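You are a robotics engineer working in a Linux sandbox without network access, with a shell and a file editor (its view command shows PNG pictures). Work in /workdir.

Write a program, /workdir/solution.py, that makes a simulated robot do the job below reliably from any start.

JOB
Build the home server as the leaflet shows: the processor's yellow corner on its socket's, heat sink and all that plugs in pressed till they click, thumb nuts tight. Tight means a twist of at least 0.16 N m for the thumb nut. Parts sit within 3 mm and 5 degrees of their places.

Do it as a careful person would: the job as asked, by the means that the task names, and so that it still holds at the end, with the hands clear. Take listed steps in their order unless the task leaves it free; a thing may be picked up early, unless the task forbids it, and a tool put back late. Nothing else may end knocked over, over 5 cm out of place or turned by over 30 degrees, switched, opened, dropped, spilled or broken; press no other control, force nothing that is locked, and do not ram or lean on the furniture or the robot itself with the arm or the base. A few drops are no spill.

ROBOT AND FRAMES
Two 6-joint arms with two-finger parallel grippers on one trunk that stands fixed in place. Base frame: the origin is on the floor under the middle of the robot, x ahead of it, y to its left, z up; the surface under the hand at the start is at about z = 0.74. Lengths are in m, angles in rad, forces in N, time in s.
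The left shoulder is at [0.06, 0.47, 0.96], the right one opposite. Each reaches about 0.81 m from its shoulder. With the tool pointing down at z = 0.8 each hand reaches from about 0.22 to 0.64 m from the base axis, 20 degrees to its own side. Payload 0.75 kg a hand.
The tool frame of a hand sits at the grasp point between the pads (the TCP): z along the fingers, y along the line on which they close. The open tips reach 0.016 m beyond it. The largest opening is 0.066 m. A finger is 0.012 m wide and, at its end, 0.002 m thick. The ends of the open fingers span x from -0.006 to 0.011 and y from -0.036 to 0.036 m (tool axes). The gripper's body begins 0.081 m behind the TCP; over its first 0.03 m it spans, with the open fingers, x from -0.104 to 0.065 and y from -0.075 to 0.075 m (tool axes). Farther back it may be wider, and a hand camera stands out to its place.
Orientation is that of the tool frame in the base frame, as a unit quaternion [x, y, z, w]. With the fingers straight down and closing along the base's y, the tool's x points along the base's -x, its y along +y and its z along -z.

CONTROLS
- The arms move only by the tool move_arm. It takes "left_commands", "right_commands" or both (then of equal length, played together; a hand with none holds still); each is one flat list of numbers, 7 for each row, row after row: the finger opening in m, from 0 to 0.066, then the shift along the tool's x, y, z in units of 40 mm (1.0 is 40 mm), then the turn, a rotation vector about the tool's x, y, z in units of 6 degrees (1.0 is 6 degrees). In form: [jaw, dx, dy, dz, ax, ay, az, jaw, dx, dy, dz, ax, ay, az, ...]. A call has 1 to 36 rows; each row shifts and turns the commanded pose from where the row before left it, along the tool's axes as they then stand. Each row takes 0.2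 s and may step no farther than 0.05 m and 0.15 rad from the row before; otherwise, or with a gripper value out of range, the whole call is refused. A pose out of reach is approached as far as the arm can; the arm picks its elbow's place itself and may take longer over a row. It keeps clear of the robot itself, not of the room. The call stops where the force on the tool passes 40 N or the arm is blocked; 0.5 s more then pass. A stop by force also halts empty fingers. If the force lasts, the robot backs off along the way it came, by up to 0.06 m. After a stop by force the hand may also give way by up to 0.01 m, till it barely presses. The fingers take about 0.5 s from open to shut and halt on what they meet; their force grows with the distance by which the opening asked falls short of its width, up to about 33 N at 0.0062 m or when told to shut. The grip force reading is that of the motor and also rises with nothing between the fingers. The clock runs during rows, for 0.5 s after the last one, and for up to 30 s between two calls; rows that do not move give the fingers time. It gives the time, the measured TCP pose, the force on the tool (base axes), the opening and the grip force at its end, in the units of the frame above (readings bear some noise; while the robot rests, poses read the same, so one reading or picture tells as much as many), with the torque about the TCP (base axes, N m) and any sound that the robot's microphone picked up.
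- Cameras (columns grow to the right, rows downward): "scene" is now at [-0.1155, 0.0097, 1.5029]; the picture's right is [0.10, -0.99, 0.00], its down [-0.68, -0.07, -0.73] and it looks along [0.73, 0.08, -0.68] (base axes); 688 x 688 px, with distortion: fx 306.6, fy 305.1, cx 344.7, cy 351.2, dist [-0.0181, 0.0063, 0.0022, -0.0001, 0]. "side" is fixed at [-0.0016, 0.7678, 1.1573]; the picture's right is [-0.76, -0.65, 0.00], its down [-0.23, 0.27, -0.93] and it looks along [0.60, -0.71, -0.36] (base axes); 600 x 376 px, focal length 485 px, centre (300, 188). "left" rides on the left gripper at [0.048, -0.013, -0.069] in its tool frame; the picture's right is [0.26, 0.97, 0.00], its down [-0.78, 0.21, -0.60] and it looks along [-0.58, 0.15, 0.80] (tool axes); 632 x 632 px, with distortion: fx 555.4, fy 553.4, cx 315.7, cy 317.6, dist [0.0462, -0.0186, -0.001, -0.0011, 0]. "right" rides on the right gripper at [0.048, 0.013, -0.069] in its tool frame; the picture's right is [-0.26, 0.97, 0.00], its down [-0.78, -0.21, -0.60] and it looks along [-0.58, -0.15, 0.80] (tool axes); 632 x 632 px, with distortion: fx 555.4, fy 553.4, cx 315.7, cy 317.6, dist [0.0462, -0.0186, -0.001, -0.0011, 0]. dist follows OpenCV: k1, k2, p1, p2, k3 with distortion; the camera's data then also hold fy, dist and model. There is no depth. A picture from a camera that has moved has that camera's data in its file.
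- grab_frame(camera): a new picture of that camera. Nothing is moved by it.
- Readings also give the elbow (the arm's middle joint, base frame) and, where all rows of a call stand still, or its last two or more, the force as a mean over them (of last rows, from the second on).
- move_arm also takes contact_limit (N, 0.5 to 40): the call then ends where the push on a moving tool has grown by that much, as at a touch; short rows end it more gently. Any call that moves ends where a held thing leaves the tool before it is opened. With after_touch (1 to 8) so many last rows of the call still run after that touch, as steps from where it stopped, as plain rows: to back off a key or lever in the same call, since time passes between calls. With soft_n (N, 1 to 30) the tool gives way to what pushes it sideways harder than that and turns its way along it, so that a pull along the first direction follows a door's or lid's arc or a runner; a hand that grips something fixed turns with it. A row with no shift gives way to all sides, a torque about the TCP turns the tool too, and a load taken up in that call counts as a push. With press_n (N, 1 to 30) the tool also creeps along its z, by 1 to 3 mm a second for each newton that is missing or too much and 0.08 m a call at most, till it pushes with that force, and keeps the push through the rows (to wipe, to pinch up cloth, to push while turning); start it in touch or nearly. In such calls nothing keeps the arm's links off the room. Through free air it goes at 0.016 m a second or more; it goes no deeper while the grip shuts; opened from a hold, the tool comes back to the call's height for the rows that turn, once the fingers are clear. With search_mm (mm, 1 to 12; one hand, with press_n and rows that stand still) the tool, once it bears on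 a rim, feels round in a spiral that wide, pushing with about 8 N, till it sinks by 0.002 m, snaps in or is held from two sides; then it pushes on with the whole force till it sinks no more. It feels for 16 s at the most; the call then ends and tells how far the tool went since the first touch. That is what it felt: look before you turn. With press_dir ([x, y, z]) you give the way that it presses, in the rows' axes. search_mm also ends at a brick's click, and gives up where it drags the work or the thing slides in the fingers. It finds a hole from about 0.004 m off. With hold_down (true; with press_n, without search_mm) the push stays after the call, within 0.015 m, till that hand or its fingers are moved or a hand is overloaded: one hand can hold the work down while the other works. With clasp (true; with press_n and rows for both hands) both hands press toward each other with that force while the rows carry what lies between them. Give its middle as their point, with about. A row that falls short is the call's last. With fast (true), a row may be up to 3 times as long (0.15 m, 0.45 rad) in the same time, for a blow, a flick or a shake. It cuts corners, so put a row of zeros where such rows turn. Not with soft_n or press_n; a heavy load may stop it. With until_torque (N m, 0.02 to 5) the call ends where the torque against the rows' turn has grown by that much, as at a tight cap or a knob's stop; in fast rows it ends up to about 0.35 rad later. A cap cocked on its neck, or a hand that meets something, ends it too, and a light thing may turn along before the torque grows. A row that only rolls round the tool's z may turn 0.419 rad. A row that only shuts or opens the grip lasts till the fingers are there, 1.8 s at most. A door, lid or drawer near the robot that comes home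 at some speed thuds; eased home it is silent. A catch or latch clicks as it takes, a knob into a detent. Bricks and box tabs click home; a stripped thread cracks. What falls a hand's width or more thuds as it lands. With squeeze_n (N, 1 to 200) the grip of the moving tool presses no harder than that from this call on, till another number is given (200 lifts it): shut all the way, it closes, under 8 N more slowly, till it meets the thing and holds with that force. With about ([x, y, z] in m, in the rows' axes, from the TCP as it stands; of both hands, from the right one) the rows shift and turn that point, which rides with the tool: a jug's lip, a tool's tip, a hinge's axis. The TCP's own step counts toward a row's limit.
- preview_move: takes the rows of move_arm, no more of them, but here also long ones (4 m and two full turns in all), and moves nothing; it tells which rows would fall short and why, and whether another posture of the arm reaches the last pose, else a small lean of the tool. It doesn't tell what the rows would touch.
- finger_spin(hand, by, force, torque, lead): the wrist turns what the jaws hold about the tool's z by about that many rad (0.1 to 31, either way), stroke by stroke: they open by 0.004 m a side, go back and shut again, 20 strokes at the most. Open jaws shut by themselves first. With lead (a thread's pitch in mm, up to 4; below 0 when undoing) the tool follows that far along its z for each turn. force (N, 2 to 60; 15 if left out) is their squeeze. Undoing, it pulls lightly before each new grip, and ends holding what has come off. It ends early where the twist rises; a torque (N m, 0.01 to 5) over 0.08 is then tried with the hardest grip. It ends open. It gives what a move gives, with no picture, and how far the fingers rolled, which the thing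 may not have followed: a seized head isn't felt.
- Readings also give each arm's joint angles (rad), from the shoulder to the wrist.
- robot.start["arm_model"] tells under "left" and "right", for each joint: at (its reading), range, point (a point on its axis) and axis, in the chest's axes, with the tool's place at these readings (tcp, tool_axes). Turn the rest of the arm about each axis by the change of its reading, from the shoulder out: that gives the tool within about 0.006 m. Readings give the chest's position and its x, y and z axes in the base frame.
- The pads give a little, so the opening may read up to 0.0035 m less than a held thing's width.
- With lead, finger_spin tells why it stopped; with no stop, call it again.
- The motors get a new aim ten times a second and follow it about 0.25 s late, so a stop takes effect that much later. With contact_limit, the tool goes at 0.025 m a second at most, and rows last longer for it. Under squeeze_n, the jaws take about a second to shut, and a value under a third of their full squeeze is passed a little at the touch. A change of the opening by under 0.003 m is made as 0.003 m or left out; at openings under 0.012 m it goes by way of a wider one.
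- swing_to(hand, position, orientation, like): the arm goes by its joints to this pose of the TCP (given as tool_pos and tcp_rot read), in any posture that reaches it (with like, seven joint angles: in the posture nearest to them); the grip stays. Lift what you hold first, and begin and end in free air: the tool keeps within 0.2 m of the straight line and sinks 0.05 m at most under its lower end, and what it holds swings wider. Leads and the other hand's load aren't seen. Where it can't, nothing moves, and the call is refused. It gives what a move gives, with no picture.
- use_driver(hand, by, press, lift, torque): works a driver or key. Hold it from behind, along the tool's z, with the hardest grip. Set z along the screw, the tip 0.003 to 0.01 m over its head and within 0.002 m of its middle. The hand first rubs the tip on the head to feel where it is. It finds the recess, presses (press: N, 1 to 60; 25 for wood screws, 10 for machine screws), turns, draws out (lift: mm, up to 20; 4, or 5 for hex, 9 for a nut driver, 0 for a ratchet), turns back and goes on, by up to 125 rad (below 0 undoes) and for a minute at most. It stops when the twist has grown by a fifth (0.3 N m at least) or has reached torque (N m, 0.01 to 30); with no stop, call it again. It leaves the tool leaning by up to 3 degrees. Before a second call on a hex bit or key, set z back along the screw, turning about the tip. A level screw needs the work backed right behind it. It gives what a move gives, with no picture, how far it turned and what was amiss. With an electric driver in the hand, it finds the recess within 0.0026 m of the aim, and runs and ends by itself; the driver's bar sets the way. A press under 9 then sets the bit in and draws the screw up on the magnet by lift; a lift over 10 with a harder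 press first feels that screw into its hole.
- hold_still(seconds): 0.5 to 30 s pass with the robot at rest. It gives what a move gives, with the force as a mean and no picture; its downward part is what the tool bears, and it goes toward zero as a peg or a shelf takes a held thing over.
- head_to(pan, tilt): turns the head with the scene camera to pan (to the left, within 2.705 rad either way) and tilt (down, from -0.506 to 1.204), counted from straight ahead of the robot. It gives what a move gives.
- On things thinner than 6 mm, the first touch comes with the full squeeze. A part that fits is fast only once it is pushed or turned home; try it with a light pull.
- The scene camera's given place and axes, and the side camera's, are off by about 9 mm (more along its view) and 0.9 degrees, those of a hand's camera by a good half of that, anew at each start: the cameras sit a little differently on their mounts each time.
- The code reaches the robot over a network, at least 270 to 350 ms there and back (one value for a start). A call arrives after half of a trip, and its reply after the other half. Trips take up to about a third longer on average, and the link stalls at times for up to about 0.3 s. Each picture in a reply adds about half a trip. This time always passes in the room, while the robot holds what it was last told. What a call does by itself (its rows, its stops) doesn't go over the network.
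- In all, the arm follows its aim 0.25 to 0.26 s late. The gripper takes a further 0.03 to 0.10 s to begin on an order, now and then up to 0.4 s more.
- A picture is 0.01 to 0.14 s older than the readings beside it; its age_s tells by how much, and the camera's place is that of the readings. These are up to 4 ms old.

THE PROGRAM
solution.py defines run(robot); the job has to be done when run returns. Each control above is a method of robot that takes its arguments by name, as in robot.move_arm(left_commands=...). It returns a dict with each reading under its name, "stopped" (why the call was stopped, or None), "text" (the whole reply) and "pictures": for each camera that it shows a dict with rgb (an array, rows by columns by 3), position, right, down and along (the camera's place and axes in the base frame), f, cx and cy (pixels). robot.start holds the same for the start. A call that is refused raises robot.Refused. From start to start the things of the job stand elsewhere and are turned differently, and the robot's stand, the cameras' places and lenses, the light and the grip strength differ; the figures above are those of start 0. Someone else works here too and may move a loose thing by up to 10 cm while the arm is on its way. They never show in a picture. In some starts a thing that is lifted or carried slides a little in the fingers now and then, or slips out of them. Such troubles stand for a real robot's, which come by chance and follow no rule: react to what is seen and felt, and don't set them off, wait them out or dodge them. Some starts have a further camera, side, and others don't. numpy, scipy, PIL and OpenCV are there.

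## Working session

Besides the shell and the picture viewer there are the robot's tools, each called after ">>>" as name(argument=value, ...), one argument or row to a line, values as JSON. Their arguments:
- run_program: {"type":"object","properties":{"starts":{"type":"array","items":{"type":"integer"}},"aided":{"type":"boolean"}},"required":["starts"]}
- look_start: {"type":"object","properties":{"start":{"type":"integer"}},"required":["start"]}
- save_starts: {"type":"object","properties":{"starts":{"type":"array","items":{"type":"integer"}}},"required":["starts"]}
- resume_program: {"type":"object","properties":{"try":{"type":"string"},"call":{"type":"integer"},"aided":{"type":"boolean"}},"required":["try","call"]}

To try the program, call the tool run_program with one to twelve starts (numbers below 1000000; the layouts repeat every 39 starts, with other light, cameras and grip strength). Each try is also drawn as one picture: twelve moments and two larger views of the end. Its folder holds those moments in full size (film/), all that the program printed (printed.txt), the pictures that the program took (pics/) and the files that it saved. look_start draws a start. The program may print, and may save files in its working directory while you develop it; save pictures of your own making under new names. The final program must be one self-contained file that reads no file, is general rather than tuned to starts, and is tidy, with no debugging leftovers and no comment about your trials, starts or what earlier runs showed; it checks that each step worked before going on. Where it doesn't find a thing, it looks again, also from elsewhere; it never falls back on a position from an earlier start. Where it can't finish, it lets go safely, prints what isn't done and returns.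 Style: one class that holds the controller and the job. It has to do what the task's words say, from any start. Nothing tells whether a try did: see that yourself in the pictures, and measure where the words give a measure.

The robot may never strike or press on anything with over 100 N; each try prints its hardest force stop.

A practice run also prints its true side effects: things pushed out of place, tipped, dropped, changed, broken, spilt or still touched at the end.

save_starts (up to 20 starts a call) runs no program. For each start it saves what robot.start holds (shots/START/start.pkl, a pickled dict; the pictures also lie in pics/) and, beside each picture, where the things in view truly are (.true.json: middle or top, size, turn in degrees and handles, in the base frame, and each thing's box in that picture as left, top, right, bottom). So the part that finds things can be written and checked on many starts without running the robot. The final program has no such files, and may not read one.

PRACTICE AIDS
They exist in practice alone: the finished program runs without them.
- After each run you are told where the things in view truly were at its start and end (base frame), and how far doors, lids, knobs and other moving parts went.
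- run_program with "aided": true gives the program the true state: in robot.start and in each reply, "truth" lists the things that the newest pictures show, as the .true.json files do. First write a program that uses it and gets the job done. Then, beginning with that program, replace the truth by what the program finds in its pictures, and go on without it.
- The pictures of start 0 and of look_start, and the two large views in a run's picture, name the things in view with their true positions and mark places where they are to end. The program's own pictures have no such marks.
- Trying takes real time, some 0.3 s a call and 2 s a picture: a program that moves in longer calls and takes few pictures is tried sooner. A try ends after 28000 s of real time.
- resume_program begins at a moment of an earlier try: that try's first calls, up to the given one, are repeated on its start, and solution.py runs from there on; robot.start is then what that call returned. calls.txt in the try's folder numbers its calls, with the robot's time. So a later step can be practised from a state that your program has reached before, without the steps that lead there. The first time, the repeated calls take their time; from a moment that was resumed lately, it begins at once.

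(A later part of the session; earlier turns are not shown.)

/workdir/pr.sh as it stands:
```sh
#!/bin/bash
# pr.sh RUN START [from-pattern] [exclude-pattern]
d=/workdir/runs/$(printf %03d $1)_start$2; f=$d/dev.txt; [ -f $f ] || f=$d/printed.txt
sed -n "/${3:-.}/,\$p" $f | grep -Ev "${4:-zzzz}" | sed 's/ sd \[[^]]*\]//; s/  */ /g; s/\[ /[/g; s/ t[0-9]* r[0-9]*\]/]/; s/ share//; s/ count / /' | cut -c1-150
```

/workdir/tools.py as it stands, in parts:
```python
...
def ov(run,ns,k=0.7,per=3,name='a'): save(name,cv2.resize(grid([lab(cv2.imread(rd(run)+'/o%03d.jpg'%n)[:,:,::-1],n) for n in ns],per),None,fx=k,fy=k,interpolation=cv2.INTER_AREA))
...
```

```bash
cd /workdir && ./pr.sh 41 182 "GRIP right clear cover" "haul|settle| pic " | head -120
```

```text
[661] GRIP right clear cover merit 1.66 [-2.2 0.0 24.2] tilt 6
[683] bear [0. 0. 0.] F [9.2 10.7 -0.9] [-0.8 0.2 13.3 1.0 0.3 -0.1] gap 13.5
[684] bear [-0. -0. -4.] F [-0.7 0.9 1.7] [0.3 -2.1 3.7 -0.1 0.2 0.1] gap 13.5
[685] bear [-0. -0. -3.] F [-4.3 -4.1 8.3] [0.4 -2.0 2.0 -0.1 0.2 0.1] gap 13.5
[686] bear [-0. -0. -6.] F [-5.5 -5.5 10.4] [0.4 -1.9 2.0 -0.0 0.3 0.1] gap 13.5
[690] SITS clear cover True [0.3 -1.6 2.1 0.2 -0.2 0.0]
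[690] MARK install far right thumb nut
[691] GRIP left far right thumb nut merit 0.94 [0.0 0.0 19.0] tilt 0
[702] bear [-0. -0. -2.] F [4.8 -6.8 9.3] [-0.3 -0.6 1.4 -0.4 0.0 0.0] gap 23.8
[706] GRIP right far right thumb nut merit 0.94 [0.0 0.0 19.0] tilt 0
[727] bear [0. 0. 0.] F [11.9 9.9 0.3] [-1.3 -0.9 8.9 -0.8 1.3 -0.0] gap 22.8
[728] bear [-0. -0. -4.] F [8.2 6.9 1.3] [0.8 0.2 6.5 -0.6 1.0 0.1] gap 22.8
[729] bear [1.5 0. -3. ] F [4.5 3.3 -1.4] [0.2 0.6 4.3 -0.8 1.5 0.0] gap 22.8
[731] MARK screw far right thumb nut
[732] roll jaw 37 to -2.80 q6 -2.789 Mz -0.06 gap 37.0 
[739] roll jaw 0 to 2.80 q6 2.786 Mz 0.13 gap 23.8 
[740] roll jaw 37 to -2.80 q6 -2.796 Mz -0.11 gap 36.6 
[741] roll jaw 0 to 2.80 q6 2.784 Mz 0.07 gap 23.8 
[742] roll jaw 37 to -2.80 q6 -2.794 Mz -0.07 gap 37.0 
[743] roll jaw 0 to 2.80 q6 2.786 Mz 0.08 gap 23.8 
[744] roll jaw 37 to -2.80 q6 -2.794 Mz -0.07 gap 37.0 
[749] roll jaw 0 to 2.80 q6 2.786 Mz 0.16 gap 23.1 
[750] roll jaw 37 to -2.80 q6 -2.791 Mz -0.07 gap 37.3 
 !call 751 move_arm stopped in row 22 (right hand): the torque grew by the amount asked; the commanded pose is now the measured one
[751] roll jaw 0 to 2.80 q6 0.511 Mz -0.31 gap 22.8 stop
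[759] roll jaw 37 to -0.54 q6 -0.548 Mz -0.07 gap 37.0 
[761] roll jaw 37 to -0.34 q6 -0.368 Mz 0.08 gap 37.0 
[762] roll jaw 0 to 0.00 q6 -0.038 Mz 0.56 gap 23.1 
[762] TWIST 0.48 far right thumb nut
[765] SITS far right thumb nut True [-0.1 0.1 1.3 -0.0 0.0 -0.0]
[765] MARK install near right thumb nut
[766] GRIP left near right thumb nut merit 0.94 [0.0 0.0 19.0] tilt 0
[779] bear [-0. -0. -2.] F [-3.1 6.3 5.4] [0.3 -0.7 1.4 -0.2 -0.0 -0.2] gap 23.8
[783] GRIP right near right thumb nut merit 0.94 [0.0 0.0 19.0] tilt 0
[803] bear [0. 0. 0.] F [7.2 8.5 -0.7] [-1.0 0.0 9.3 0.1 0.6 -0.3] gap 22.8
[804] bear [-0. -0. -4.] F [4.5 4.7 -0.2] [0.6 -0.0 9.2 0.2 0.6 -0.3] gap 22.8
[805] bear [2. 0. -4.] F [5.4 5.9 -0.2] [1.1 0.8 8.0 0.5 1.1 -0.3] gap 22.8
[806] bear [1.5 0. -3. ] F [2.2 2.9 -4. ] [1.2 0.2 5.4 0.4 1.5 -0.4] gap 22.8
[808] MARK screw near right thumb nut
[809] roll jaw 37 to -2.80 q6 -2.808 Mz -0.06 gap 37.0 
[812] roll jaw 0 to 2.80 q6 2.775 Mz 0.07 gap 22.8 
[813] roll jaw 37 to -2.80 q6 -2.806 Mz -0.05 gap 37.0 
[814] roll jaw 0 to 2.80 q6 2.770 Mz 0.15 gap 22.8 
[815] roll jaw 37 to -2.80 q6 -2.803 Mz -0.06 gap 37.0 
[816] roll jaw 0 to 2.80 q6 2.770 Mz 0.06 gap 22.8 
[817] roll jaw 37 to -2.80 q6 -2.805 Mz -0.05 gap 37.0 
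[819] roll jaw 0 to 2.80 q6 2.768 Mz 0.08 gap 22.8 
[820] roll jaw 37 to -2.80 q6 -2.806 Mz -0.07 gap 37.0 
 !call 821 move_arm stopped in row 22 (right hand): the torque grew by the amount asked; the commanded pose is now the measured one
[821] roll jaw 0 to 2.80 q6 0.517 Mz -0.15 gap 22.8 stop
[828] roll jaw 37 to -0.54 q6 -0.538 Mz -0.12 gap 37.0 
[830] roll jaw 37 to -0.34 q6 -0.360 Mz 0.08 gap 37.0 
[831] roll jaw 0 to 0.00 q6 -0.035 Mz 0.52 gap 23.1 
[831] TWIST 0.44 near right thumb nut
[834] SITS near right thumb nut True [-0.2 0.4 1.2 -0.2 0.2 0.0]
[834] MARK install near left thumb nut
[835] GRIP left near left thumb nut merit 0.94 [0.0 0.0 19.0] tilt 0
[854] bear [0. 0. 0.] F [3.5 -4.1 4.5] [-0.4 0.2 5.3 0.3 0.1 0.0] gap 23.8
[855] bear [1.5 0. -3. ] F [0.2 1. 9.4] [-0.4 0.4 5.2 0.4 0.2 -0.0] gap 23.8
[857] MARK screw near left thumb nut
[858] roll jaw 37 to -2.80 q6 2.794 Mz -0.11 gap 36.6 
[861] roll jaw 0 to 2.80 q6 -2.777 Mz 0.19 gap 22.8 
[862] roll jaw 37 to -2.80 q6 2.796 Mz -0.11 gap 37.0 
[863] roll jaw 0 to 2.80 q6 -2.780 Mz 0.11 gap 22.8 
[864] roll jaw 37 to -2.80 q6 2.796 Mz -0.10 gap 37.0 
[865] roll jaw 0 to 2.80 q6 -2.780 Mz 0.15 gap 22.8 
[866] roll jaw 37 to -2.80 q6 2.798 Mz -0.08 gap 37.0 
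[867] roll jaw 0 to 2.80 q6 -2.775 Mz 0.19 gap 22.8 
[868] roll jaw 37 to -2.80 q6 2.793 Mz -0.12 gap 37.0 
 !call 869 move_arm stopped in row 25 (left hand): the torque grew by the amount asked; the commanded pose is now the measured one
[869] roll jaw 0 to 2.80 q6 -1.025 Mz -0.27 gap 22.8 stop
[878] roll jaw 37 to -0.54 q6 0.539 Mz -0.14 gap 37.0 
[883] roll jaw 37 to -0.34 q6 0.358 Mz 0.12 gap 37.0 
[884] roll jaw 0 to 0.00 q6 0.037 Mz 0.51 gap 23.1 
[884] TWIST 0.39 near left thumb nut
[887] SITS near left thumb nut True [-0.2 0.2 1.8 -0.0 -0.2 0.0]
[887] MARK install far left thumb nut
[888] GRIP left far left thumb nut merit 0.82 [0.0 0.0 19.0] tilt 0
[905] bear [0. 0. 0.] F [3.1 -2.7 4.1] [0.1 0.1 5.3 -0.8 0.2 -0.0] gap 23.8
[906] bear [1.5 0. -3. ] F [8.4 -7. 11.6] [0.1 0.1 5.1 -0.4 0.1 -0.1] gap 23.8
[908] MARK screw far left thumb nut
[909] roll jaw 37 to -2.80 q6 2.796 Mz -0.09 gap 36.6 
[913] roll jaw 0 to 2.80 q6 -2.775 Mz 0.11 gap 23.1 
[914] roll jaw 37 to -2.80 q6 2.800 Mz -0.14 gap 37.0 
[916] roll jaw 0 to 2.80 q6 -2.779 Mz 0.14 gap 22.8 
[917] roll jaw 37 to -2.80 q6 2.800 Mz -0.08 gap 37.0 
[920] roll jaw 0 to 2.80 q6 -2.772 Mz 0.13 gap 22.8 
[921] roll jaw 37 to -2.80 q6 2.806 Mz -0.08 gap 37.0 
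[923] roll jaw 0 to 2.80 q6 -2.770 Mz 0.13 gap 22.8 
[924] roll jaw 37 to -2.80 q6 2.806 Mz -0.11 gap 37.0 
 !call 927 move_arm stopped in row 21 (left hand): the torque grew by the amount asked; the commanded pose is now the measured one
[927] roll jaw 0 to 2.80 q6 -0.410 Mz -0.22 gap 22.8 stop
[930] roll jaw 37 to -0.54 q6 0.536 Mz -0.09 gap 37.0 
[934] roll jaw 37 to -0.34 q6 0.354 Mz 0.11 gap 37.0 
[935] roll jaw 0 to 0.00 q6 0.023 Mz 0.40 gap 23.8 
[935] TWIST 0.29 far left thumb nut
[938] SITS far left thumb nut True [-0.0 0.1 0.9 0.1 -0.2 0.0]
[938] MARK tidy
[938] MARK shove parts tray
[940] HOLD parts tray 5 of 5 left [-128.2 13.0 22.0] tilt 0 goal [493.2 257.3] -90.0
[955] POS parts tray [495.2 257.2 740.7] yaw -89.6 tilt 0.1
The server is built.
[955] end {'move_arm': 1057, 'grab_frame': 192} cpu 211
```

```bash
cd /workdir && python3 -c "
from tools import *
ov((41,185),[132,135,136,139],0.85,2)"; grep -h "SITS clear cover" runs/039*/dev.txt runs/04*/dev.txt | cut -d']' -f2- | cut -c22-70 | tr '\n' ' '
```

```text
e [ 0.3 -1.5  1.8  0.3  0.1 -0.0] e [-1.4 -0.5  1.6 -0.5 -1.9  0.1] e [-1.1  0.4  0.1  0.1  0.3  0.4] e [-0.6 -0.0  0.8  0.2  0.4  0.6] e [-1.4  0.1 -1.5 -0.6  0.5 -0.1] e [-0.7 -1.0  0.4  0.2 -0.3 -0.4] e [-0.6 -0.8  0.4  0.2 -0.1 -0.0] e [ 0.6  0.0 -0.3  0.4 -0.9 -0.2] e [ 1.4  0.6  0.6 -0.5  0.2  0.3] e [ 0.3  1.6  0.4 -0.4  0.2 -0.1] e [-0.7 -0.5  0.8  0.3 -0.1 -0.1] e [-0.2 -1.4  0.4  0.6 -0.3  0.3] e [-1.6 -0.1  0.3  0.3 -0.3  0.0] e [-1.0 -0.6  0.7  0.1  0.5  0.3] e [ 0.0  0.2  1.6  0.2  0.7 -0.1] e [-1.5 -1.3  2.2 -0.4  0.4  0.5] e [-0.5  0.8 -0.4 -0.4  0.3 -0.4] e [-2.1 -0.6  0.8  0.1 -0.1  0.1] e [ 0.5  0.1 -0.9  0.3 -0.4 -0.4] e [-0.7  0.8 -0.6 -0.5  0.3 -0.1] e [-1.0 -0.8  0.9  0.2 -0.1 -0.1] e [-1.1 -0.2  0.2  0.2 -0.1  0.2] e [ 0.2 -1.7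  1.4 -0.2 -0.3 -0.1] e [ 0.3 -1.6  2.1  0.2 -0.2  0.0] e [ 0.3 -1.0 -0.7 -0.5  0.4  0.1] e [ 0.6  1.0  0.8 -0.3  0.1 -0.1] e [-0.5  0.3 -0.4 -0.3  0.3 -0.2] e [0.1 1.0 1.7 0.4 0.2 0.2] 
```

View /workdir/v/a.png

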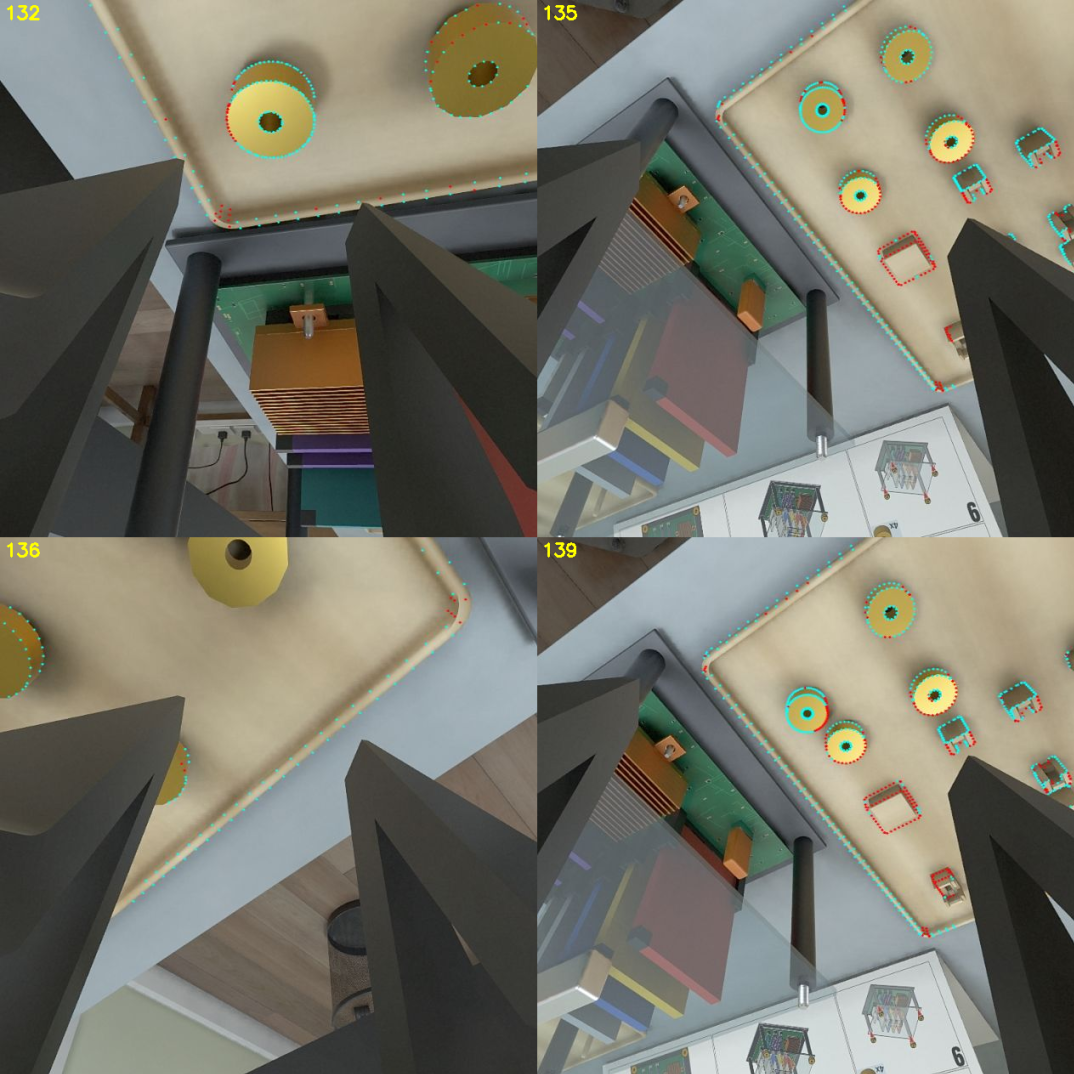

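```bash
cd /workdir && wc -l src/*.py && cat src/10_geom.py src/20_arm.py src/30_models.py
```

```text
   108 src/10_geom.py
    73 src/20_arm.py
   253 src/30_models.py
   305 src/40_vision.py
   499 src/50_class.py
   244 src/55_stage.py
   291 src/60_parts.py
   210 src/70_job.py
  1983 total
"""Builds the home server: finds the parts by matching edge models to the pictures, and fits them one by one."""
import itertools

import cv2
import numpy as np
from scipy.spatial.transform import Rotation

MM = 0.001
DEG = np.pi / 180
UNITS = np.array([MM] * 3 + [DEG] * 3)
UP = np.array([0.0, 0.0, 1.0])
DOWN = np.diag([-1.0, 1.0, -1.0])
TABLE_Z = 0.74
SIDES = ("left", "right")


# ---------------------------------------------------------------- poses

def spin(vector):
    return cv2.Rodrigues(np.asarray(vector, float))[0]


def rot(axis, angle):
    return spin(np.eye(3)["xyz".index(axis)] * angle)


def rotvec(matrix):
    return Rotation.from_matrix(matrix).as_rotvec()


def frame(place=(0, 0, 0), axes=None):
    pose = np.eye(4)
    pose[:3, 3] = place
    if axes is not None:
        pose[:3, :3] = axes
    return pose


def twist(six):
    return frame(six[:3], spin(six[3:]))


def untwist(pose):
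    return np.r_[pose[:3, 3], rotvec(pose[:3, :3])]


def inv(pose):
    return frame(-pose[:3, :3].T @ pose[:3, 3], pose[:3, :3].T)


def adjoint(pose):
    """Takes a small twist from the frame that pose describes to the frame that pose is given in."""
    axes = pose[:3, :3]
    return np.block([[axes, np.cross(pose[:3, 3], axes.T).T], [np.zeros((3, 3)), axes]])


def carry(pose, points):
    return np.asarray(points, float) @ pose[:3, :3].T + pose[:3, 3]


def shifted(pose, by):
    return frame(pose[:3, 3] + by, pose[:3, :3])


def raised(pose, by):
    return shifted(pose, UP * by)


def apart(goal, pose):
    """The shift and turn (base axes) that lead from pose to goal."""
    return np.r_[goal[:3, 3] - pose[:3, 3], rotvec(goal[:3, :3] @ pose[:3, :3].T)]


def between(start, end, share):
    step = apart(end, start) * share
    return frame(start[:3, 3] + step[:3], spin(step[3:]) @ start[:3, :3])


def yaw_of(pose):
    return np.arctan2(pose[1, 0], pose[0, 0])


def lying(x, y, yaw, z=TABLE_Z):
    return frame((x, y, z), rot("z", yaw))


def spot(place):
    """An unturned pose from a place in mm."""
    return frame(np.array(place) * MM)


def wrap(angle, period=2 * np.pi):
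    return (angle + period / 2) % period - period / 2


def norm(vector):
    return float(np.linalg.norm(vector))


def other(side):
    return SIDES[1 - SIDES.index(side)]


def spread_of(sigmas):
    """The covariance of a twist from its six standard errors in mm and degrees."""
    return np.diag((np.array(sigmas, float) * UNITS) ** 2)


# ---------------------------------------------------------------- the arms' geometry

JOINTS = [0, 1, 3, 4, 5, 6]
STRAIGHTEST_ELBOW = 0.48
FLATTEST_WRIST = 0.3


def links_of(chain, angles):
    """The pose of the link after each joint, counted from where it is at the angles "at"."""
    link, links = np.eye(4), []
    for point, axis, angle in zip(chain["point"], chain["axis"], angles - chain["at"]):
        turn = spin(axis * angle)
        link = link @ frame(point - turn @ point, turn)
        links.append(link)
    return links


def chain_of(model, chest):
    """An arm's six axes and its tool in the base frame, with the wrist's three joints at zero."""
    axes = np.array(model["axis"])[JOINTS]
    chain = {"at": np.array(model["at"])[JOINTS], "point": np.array(model["point"])[JOINTS] + chest,
             "axis": axes / np.linalg.norm(axes, axis=1)[:, None]}
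    tool = frame(np.array(model["tcp"]) + chest, Rotation.from_matrix(np.array(model["tool_axes"]).T).as_matrix())
    at = np.r_[chain["at"][:3], 0, 0, 0]
    links = links_of(chain, at)
    limits = np.array(model["range"])[JOINTS] + [0.07, -0.07]
    limits[2, 0], limits[3], limits[4, 0] = STRAIGHTEST_ELBOW, (-2.0, 2.0), FLATTEST_WRIST
    return {"at": at, "limits": limits, "tool": links[-1] @ tool,
            "point": np.array([carry(link, point) for link, point in zip(links, chain["point"])]),
            "axis": np.array([link[:3, :3] @ axis for link, axis in zip(links, chain["axis"])])}


def forward(chain, angles):
    return links_of(chain, angles)[-1] @ chain["tool"]


def jacobian(chain, angles):
    """The tool's shift and turn (base axes) with each joint."""
    links = np.array(links_of(chain, angles))
    axes = np.einsum("jab,jb->ja", links[:, :3, :3], chain["axis"])
    points = np.einsum("jab,jb->ja", links[:, :3, :3], chain["point"]) + links[:, :3, 3]
    return np.r_[np.cross(axes, (links[-1] @ chain["tool"])[:3, 3] - points).T, axes.T]


def inverse(chain, goal):
    """The joint angles (elbow up, wrist bent down) that put the tool at goal, or None if it is out of reach."""
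    shoulder, elbow, wrist = chain["point"][[1, 2, 4]]
    ahead = np.cross(chain["axis"][1], UP)
    upper, lower = (complex(link @ ahead, link[2]) for link in (elbow - shoulder, wrist - elbow))
    aim = carry(goal @ inv(chain["tool"]), wrist) - shoulder
    span = complex(np.hypot(aim[0], aim[1]), aim[2])
    bend = (abs(upper) ** 2 + abs(span) ** 2 - abs(lower) ** 2) / (2 * abs(upper) * abs(span))
    if abs(bend) >= 1:
        return None
    new_upper = span / abs(span) * abs(upper) * np.exp(1j * np.arccos(bend))
    swing = wrap(np.arctan2(aim[1], aim[0]) - np.arctan2(ahead[1], ahead[0]))
    lean, dip = np.angle(upper / new_upper), np.angle(lower / (span - new_upper))
    roll, pitch = chain["axis"][3], chain["axis"][4]
    basis = np.c_[roll, pitch, np.cross(roll, pitch)]
    forearm = rot("z", swing) @ spin(chain["axis"][1] * dip)
    rest = basis.T @ forearm.T @ goal[:3, :3] @ chain["tool"][:3, :3].T @ basis
    angles = chain["at"] + [swing * chain["axis"][0, 2], lean, dip - lean, np.arctan2(rest[1, 0], -rest[2, 0]),
                            np.arccos(np.clip(rest[0, 0], -1, 1)), np.arctan2(rest[0, 1], rest[0, 2])]
    inside = (angles > chain["limits"][:, 0]).all() and (angles < chain["limits"][:, 1]).all()
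    return angles if inside else None


def ease_of(chain, angles):
    """From 0 for a posture at a joint's limit to 1 for one that is well inside them all."""
    room = np.minimum(angles - chain["limits"][:, 0], chain["limits"][:, 1] - angles)
    return float(np.clip(room / [0.2, 0.2, 0.45, 0.8, 0.35, 0.2], 0, 1).min())


# ---------------------------------------------------------------- the things' shapes (mm; X right, Y away, Z up)

TABLE, WOOD, HOLDER = (135, 150, 155), (190, 165, 115), (170, 145, 100)
BLACK, GREY, GOLD, COPPER = (42, 44, 46), (75, 75, 80), (190, 150, 50), (195, 120, 60)
SHINY = (np.nan,) * 3  # may show in any colour
GLASS = (0.7, 0.76, 0.82)  # lets this share of the colour behind it through
SIGNS = (-1, 1)
POSTS = {"far left": (-102, 82), "near left": (-102, -82), "far right": (102, 82), "near right": (102, -82)}
SOCKET = (-52, -40)
YELLOW_CORNER = np.array([-14, -14, 4]) * MM


def block(x, y, z, colour, trust=1.0, is_round=False):
    return {"low": np.array([min(x), min(y), min(z)], float), "high": np.array([max(x), max(y), max(z)], float),
            "colour": colour, "trust": trust, "round": is_round, "shade": 0.62}


def slab(x, y, half_x, half_y, z, colour, trust=1.0):
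    return block((x - half_x, x + half_x), (y - half_y, y + half_y), z, colour, trust)


def rod(x, y, radius, z, colour, trust=1.0):
    return block((x - radius, x + radius), (y - radius, y + radius), z, colour, trust, True)


def moved(blocks, by):
    return [{**b, "low": b["low"] + by, "high": b["high"] + by} for b in blocks]


def guides(x, y, half_x, half_y, depth, wall, z, colour, trust=1.0):
    """The two U-shaped guides that take a card's ends."""
    blocks = []
    for end in SIGNS:
        outer = y + end * half_y
        blocks.append(block((x - half_x, x + half_x), (outer, outer - end * wall), z, colour, trust))
        blocks += [block((x + s * half_x, x + s * (half_x - wall)), (outer, outer - end * depth), z, colour, trust)
                   for s in SIGNS]
    return blocks


def card(thick, long, tall, tongue, colour, tray, slot, mouth):
    half = long / 2
    blocks = [slab(0, 0, thick / 2, half, (5.8, tall), colour), block((-0.9, 0.9), tongue, (0, 5.8), GOLD, 0.4),
              block((-thick / 2 - 0.1, thick / 2 + 0.1), (-half - 0.1, 8.5 - half), (tall - 8.5, tall + 0.1), GREY)]
    return {"kind": "card", "blocks": blocks, "size": (thick, long, tall), "on": "parts tray",
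            "home": (*tray, 5), "seat": (*slot, 16.5), "mouth": mouth, "entry": mouth - 21.5}


def tube(post, across):
    return {"kind": "tube", "size": (14, 14, 118), "on": "cover tray", "home": (across, 108, 4),
            "blocks": [rod(0, 0, 7.1, (1, 118), (60, 60, 62)), rod(0, 0, 7.1, (0, 1), (60, 60, 62), 3),
                       rod(0, 0, 3.4, (117, 118.05), (10, 10, 10))],
            "seat": (*POSTS[post], 8), "entry": 132}


def nut(post, tray):
    return {"kind": "nut", "size": (24, 24, 14), "on": "parts tray", "home": (*tray, 4),
            "blocks": [{**rod(0, 0, 12.25, (4.2, 14), (205, 160, 35)), "shade": np.nan},
                       rod(0, 0, 8, (0, 4.2), GOLD, 0), rod(0, 0, 3.3, (13, 14.05), (60, 38, 10))],
            "seat": (*POSTS[post], 130), "entry": 10}


PARTS = {
    "processor": {
        "kind": "processor", "size": (36, 36, 4), "on": "parts tray", "home": (85, 5, 16), "seat": (*SOCKET, 21),
        "entry": 3, "blocks": [slab(0, 0, 18, 18, (0, 4), (182, 187, 192))]},
    "heat sink": {
        "kind": "heat sink", "size": (50, 50, 30), "on": "parts tray", "home": (-70, -95, 4), "seat": (*SOCKET, 26),
        "entry": 11,
        "blocks": [slab(0, 0, 25, 25, (0, 5), (60, 36, 18)), slab(0, 0, 38, 7, (0, 4), COPPER, 2),
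                   *(rod(s * 32, 0, 2.8, (3, 4.05), (70, 70, 45), 2) for s in SIGNS),
                   *({**slab(3.5 * k, 0, 0.5, 25, (5, 30), COPPER, 1 if abs(k) == 7 else 0.15), "shade": 0.3}
                     for k in range(-7, 8))]},
    "first memory module": card(5, 68, 35, (-29, 29), (110, 70, 150), (-95, 5), (8, -40), 32),
    "second memory module": card(5, 68, 35, (-29, 29), (110, 70, 150), (-55, 5), (35, -40), 32),
    "controller card": card(5, 62, 65, (-26, -4), (205, 208, 200), (25, 5), (72, 41), 36),
    "network card": card(5, 62, 60, (-26, -4), (55, 140, 140), (-15, 5), (64, -40), 36),
    "boot stick": {
        "kind": "stick", "size": (8, 18, 41), "on": "parts tray", "home": (85, 100, 4.5), "seat": (-76, 41, 16.5),
        "entry": 7.5,
        "blocks": [slab(0, 0, 3.9, 8.9, (8, 41), (215, 120, 55)), slab(0, 0, 1.5, 4.3, (0, 8), SHINY, 0.4)]},
    "grey drive": card(7, 70, 105, (-29, 4), (165, 168, 172), (-55, 100), (39, 41), 52),
    "blue drive": card(7, 70, 105, (-29, 4), (70, 100, 185), (25, 100), (11, 41), 52),
    "yellow drive": card(7, 70, 105, (-29, 4), (215, 185, 55), (-95, 100), (-17, 41), 52),
    "red drive": card(7, 70, 105, (-29, 4), (190, 70, 70), (-15, 100), (-45, 41), 52),
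    **{f"{post} spacer tube": tube(post, across) for post, across in zip(POSTS, (-90, 30, -30, 90))},
    "clear cover": {
        "kind": "cover", "size": (230, 190, 26), "on": "cover tray", "home": (0, -40, 18), "seat": (0, 0, 126),
        "entry": 14,
        "blocks": [slab(0, 0, 115, 95, (3.7, 4), GLASS), slab(0, 0, 34, 6.4, (4, 26), SHINY, 2),
                   *(rod(x, y, 3.9, (3, 4.05), SHINY) for x, y in POSTS.values())]},
    **{f"{post} thumb nut": nut(post, tray) for post, tray in (("far right", (85, -115)), ("near right", (85, -60)),
                                                               ("near left", (25, -115)), ("far left", (25, -60)))},
}
TRAYS = ("parts tray", "cover tray")
CARDS = [part for part in PARTS.values() if part["kind"] == "card"]


def chassis_blocks():
    x, y = SOCKET
    blocks = [slab(0, 0, 115, 95, (0, 8), GREY), slab(0, 0, 93, 83, (14, 16.1), (60, 135, 90)),
              slab(x, y, 21.5, 21.5, (16, 21), GREY), slab(-76, 41, 4.6, 7.6, (16, 24.2), SHINY, 0.5)]
    blocks += [rod(*post, 2.9, (8, 140), SHINY, 0.6) for post in POSTS.values()]
    blocks += [rod(x + s * 32, y, 2, (16, 37), SHINY, 0.5) for s in SIGNS]
    for s, t in itertools.product(SIGNS, SIGNS):
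        blocks += [block((x + s * 21.5, x + s * a), (y + t * 21.5, y + t * b), (21, 24), GREY)
                   for a, b in ((19.4, 11), (11, 19.4))]
    for part in CARDS:
        (thick, long, _), (x, y, _) = part["size"], part["seat"]
        blocks += guides(x, y, thick / 2 + 3.3, long / 2 + 3.35, 7, 2, (16, part["mouth"]), BLACK)
        blocks.append(slab(x, y, thick / 2 + 0.3, long / 2 + 1, (16, 22), BLACK))
    return blocks


def tray_blocks():
    return [slab(0, 0, 128, 148, (0, 4), WOOD, 0),
            *(slab(s * 128.25, 0, 1.75, 144, (0, 12), WOOD, 0.5) for s in SIGNS),
            *(slab(0, s * 148.25, 124, 1.75, (0, 12), WOOD, 0.5) for s in SIGNS)]


def holder_blocks():
    blocks = [slab(85, 5, 14, 14, (4, 16), HOLDER, 0.2), slab(85, 100, 7, 11, (4, 12), HOLDER, 0.2)]
    for part in CARDS:
        (thick, long, _), (x, y, _) = part["size"], part["home"]
        blocks += guides(x, y, thick / 2 + 5, long / 2 + 5, 10, 4.6, (4, 23.7), HOLDER, 0.5)
    return blocks


SHAPES = {"chassis": chassis_blocks(), "parts tray": tray_blocks() + holder_blocks(),
          "cover tray": tray_blocks() + [slab(0, -40 + s * 50, 100, 5, (4, 18), WOOD, 0.3) for s in SIGNS],
          **{name: part["blocks"] for name, part in PARTS.items()}}

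STAND = [block((100, 190), (-400, 400), (780, 835), GREY)]

# A finger's sections, from the tip back: z, x from, x to, and how far its two faces lie outside the opening.
FINGER = np.array([(16, -0.2, 7.8, 0, 1.8), (-36, -26, 18.5, 4, 24), (-42, -28, 24, 4.5, 25),
                   (-47, -29, 27, 5, 25), (-52, -29, 28, 5.5, 25), (-57, -25, 24, 6, 25)])


def hand_blocks(side, gap):
    """The gripper, its two cameras and the wrist in the tool's frame, with the fingers gap (m) apart."""
    blocks = [block((-29, 23), (-75, 75), (-75, -96), GREY, 0), block((-35, 33), (-75, 75), (-96, -101), GREY, 0),
              slab(44, -16 if side == "left" else 16, 23, 17, (-70, -95), GREY, 0),
              block((-108, -30), (-22, 22), (-96, -136), GREY, 0), slab(-3, 0, 33, 30, (-101, -230), GREY, 0)]
    for front, back in itertools.pairwise((16, 11, 5, -3, -12, -24, -40, -75)):
        low, high, _, thick = (np.interp(-max(back, -52), -FINGER[:, 0], column) for column in FINGER[:, 1:].T)
        blocks += [block((low, high), (s * gap / MM / 2, s * (gap / MM / 2 + thick)), (front, back), GREY, 0)
                   for s in SIGNS]
    return blocks


def bounds(blocks):
    return np.array([b["low"] for b in blocks]) * MM, np.array([b["high"] for b in blocks]) * MM


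def skin(blocks, spacing=6.0):
    """Points on the blocks' sides and tops."""
    points = []
    for b in blocks:
        counts = np.maximum(np.ceil((b["high"] - b["low"]) / spacing).astype(int), 1) + 1
        share = np.stack(np.meshgrid(*(np.linspace(0, 1, n) for n in counts)), -1).reshape(-1, 3)
        share = share[(share[:, :2] % 1 == 0).any(1) | (share[:, 2] == 1)]
        if b["round"]:
            away = share[:, :2] - 0.5
            share[:, :2] = 0.5 + away * np.minimum(1, 0.5 / np.maximum(np.linalg.norm(away, axis=1), 1e-6))[:, None]
        points.append(b["low"] + share * (b["high"] - b["low"]))
    points = np.concatenate(points)
    return points[np.unique(np.round(points / 2), axis=0, return_index=True)[1]] * MM


def room_around(boxes, pose, points, far=0.03):
    """How far (up to far) the points are from the boxes and the boxes' corners from the table; negative inside."""
    low, high = boxes
    lowest = pose[2, 3] + np.minimum(low * pose[2, :3], high * pose[2, :3]).sum(1).min()
    near = carry(inv(pose), points[points[:, 2] > lowest - far]).astype(np.float32)
    near = near[((near > low.min(0) - far) & (near < high.max(0) + far)).all(1)][:, None]
    if not len(near):
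        return min(far, lowest - TABLE_Z)
    outside = np.maximum(low.astype(np.float32) - near, near - high.astype(np.float32))
    distance = np.sqrt((np.maximum(outside, 0) ** 2).sum(2)) + np.minimum(outside.max(2), 0)
    return min(far, lowest - TABLE_Z, float(distance.min()))


def grip_at(point, heading, tilt):
    """The tool's pose with the middle of its tips' ends at point (mm), leaning by tilt towards heading (degrees)."""
    axes = rot("z", heading * DEG) @ rot("y", -tilt * DEG) @ DOWN
    return frame((np.array(point, float) - axes @ (3, 0, 16)) * MM, axes)


def grips_of(name, at_home):
    """The ways to hold a part: the tool's pose in its frame, the width between the pads, and a cost.

    At home the processor lies on a pedestal, which lets the fingertips reach past its underside."""
    kind, (across, long, tall) = PARTS[name]["kind"], PARTS[name]["size"]
    grips = []
    if kind == "card":
        depth = 17 if tall < 40 else 22
        for heading, tilt, along in itertools.product((90, -90), range(0, 41, 8), (-12, -6, 0, 6, 12)):
            ahead = along + np.sign(heading) * depth / 2 * np.tan(tilt * DEG)
            grips.append((grip_at((0, ahead, tall - depth), heading, tilt), across, tilt / 60 + abs(along) / 50))
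    elif kind == "tube":
        grips = [(grip_at((13 * np.sin(tilt * DEG), 0, tall - 26 + tilt / 8), 0, tilt), across, tilt / 120)
                 for tilt in range(0, 61, 6)]
    elif kind == "cover":
        grips = [(grip_at((8 * np.tan(tilt * DEG), 0, 8), 0, tilt), 12.8, tilt / 60) for tilt in range(0, 37, 6)]
    elif kind == "nut":
        grips = [(frame((0, 0, 0.019), DOWN), across, 0)]
        grips += [(grip_at((tilt / 10, 0, 3 + tilt / 14), 0, tilt), across, 0.7 + tilt / 40) for tilt in (8, 16)]
    else:
        low = {"processor": 0.5 - 3.5 * at_home, "heat sink": 12, "stick": 24}[kind]
        for heading, tilt in itertools.product((0, 90, 180, 270), range(0, 25, 6)):
            width = across if heading % 180 else long
            grips.append((grip_at((0, 0, low + 4 * np.sin(tilt * DEG)), heading, tilt), width, tilt / 60))
    return [(pose, width * MM, cost) for pose, width, cost in grips]


def handles_of(name):
    """The ways to hold the chassis by a post, or a tray by its outer rim, so as to slide it; each with a cost."""
    grips = []
    if name != "chassis":
        outward, stances = -1 if name == "parts tray" else 1, ((0, 0), (10, 0), (15, 0), (30, 0), (0, 20))
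        for along, heading, (tilt, lean) in itertools.product(range(-80, 101, 5), (90, -90), stances):
            rim = frame(np.array([outward * 128.25, along, 6 + lean / 40]) * MM, rot("y", outward * lean * DEG))
            grips.append((rim @ grip_at((0, 0, 4 * np.sin(tilt * DEG)), heading, tilt),
                          abs(along - 10) / 70 + tilt / 90 + lean / 10))
        return grips
    for (x, y), heading, tilt in itertools.product(POSTS.values(), range(0, 360, 20), (0, 25, 40, 55)):
        ahead = rot("z", heading * DEG)[:, 0] * (9 * np.sin(tilt * DEG) + 2 * (tilt > 0))
        grips.append((grip_at(ahead + (x, y, 58 - tilt / 4), heading, tilt), abs(tilt - 25) / 100))
    return grips


def inner_rim(tray, sign):
    """How far (y) a tray reaches towards the middle from the left (sign 1) or the right (sign -1)."""
    return sign * (sign * carry(tray, [(s * 0.13, t * 0.15, 0) for s in SIGNS for t in SIGNS])[:, 1]).min()


def kind_of(name):
    return PARTS[name]["kind"] if name in PARTS else name


def hand_for(name):
    """The hand that fits a part: the one beside its tray or, for a nut, beside its post."""
    on_right = PARTS[name]["seat"][0] > 0 if kind_of(name) == "nut" else PARTS[name]["on"] == "cover tray"
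    return SIDES[on_right]


def turns_of(name):
    """The turns about its upright axis that leave a part the same."""
    count = {"tube": 24, "nut": 12, "cover": 2}.get(kind_of(name), 1)
    return [frame(axes=rot("z", 2 * np.pi * k / count)) for k in range(count)]
```

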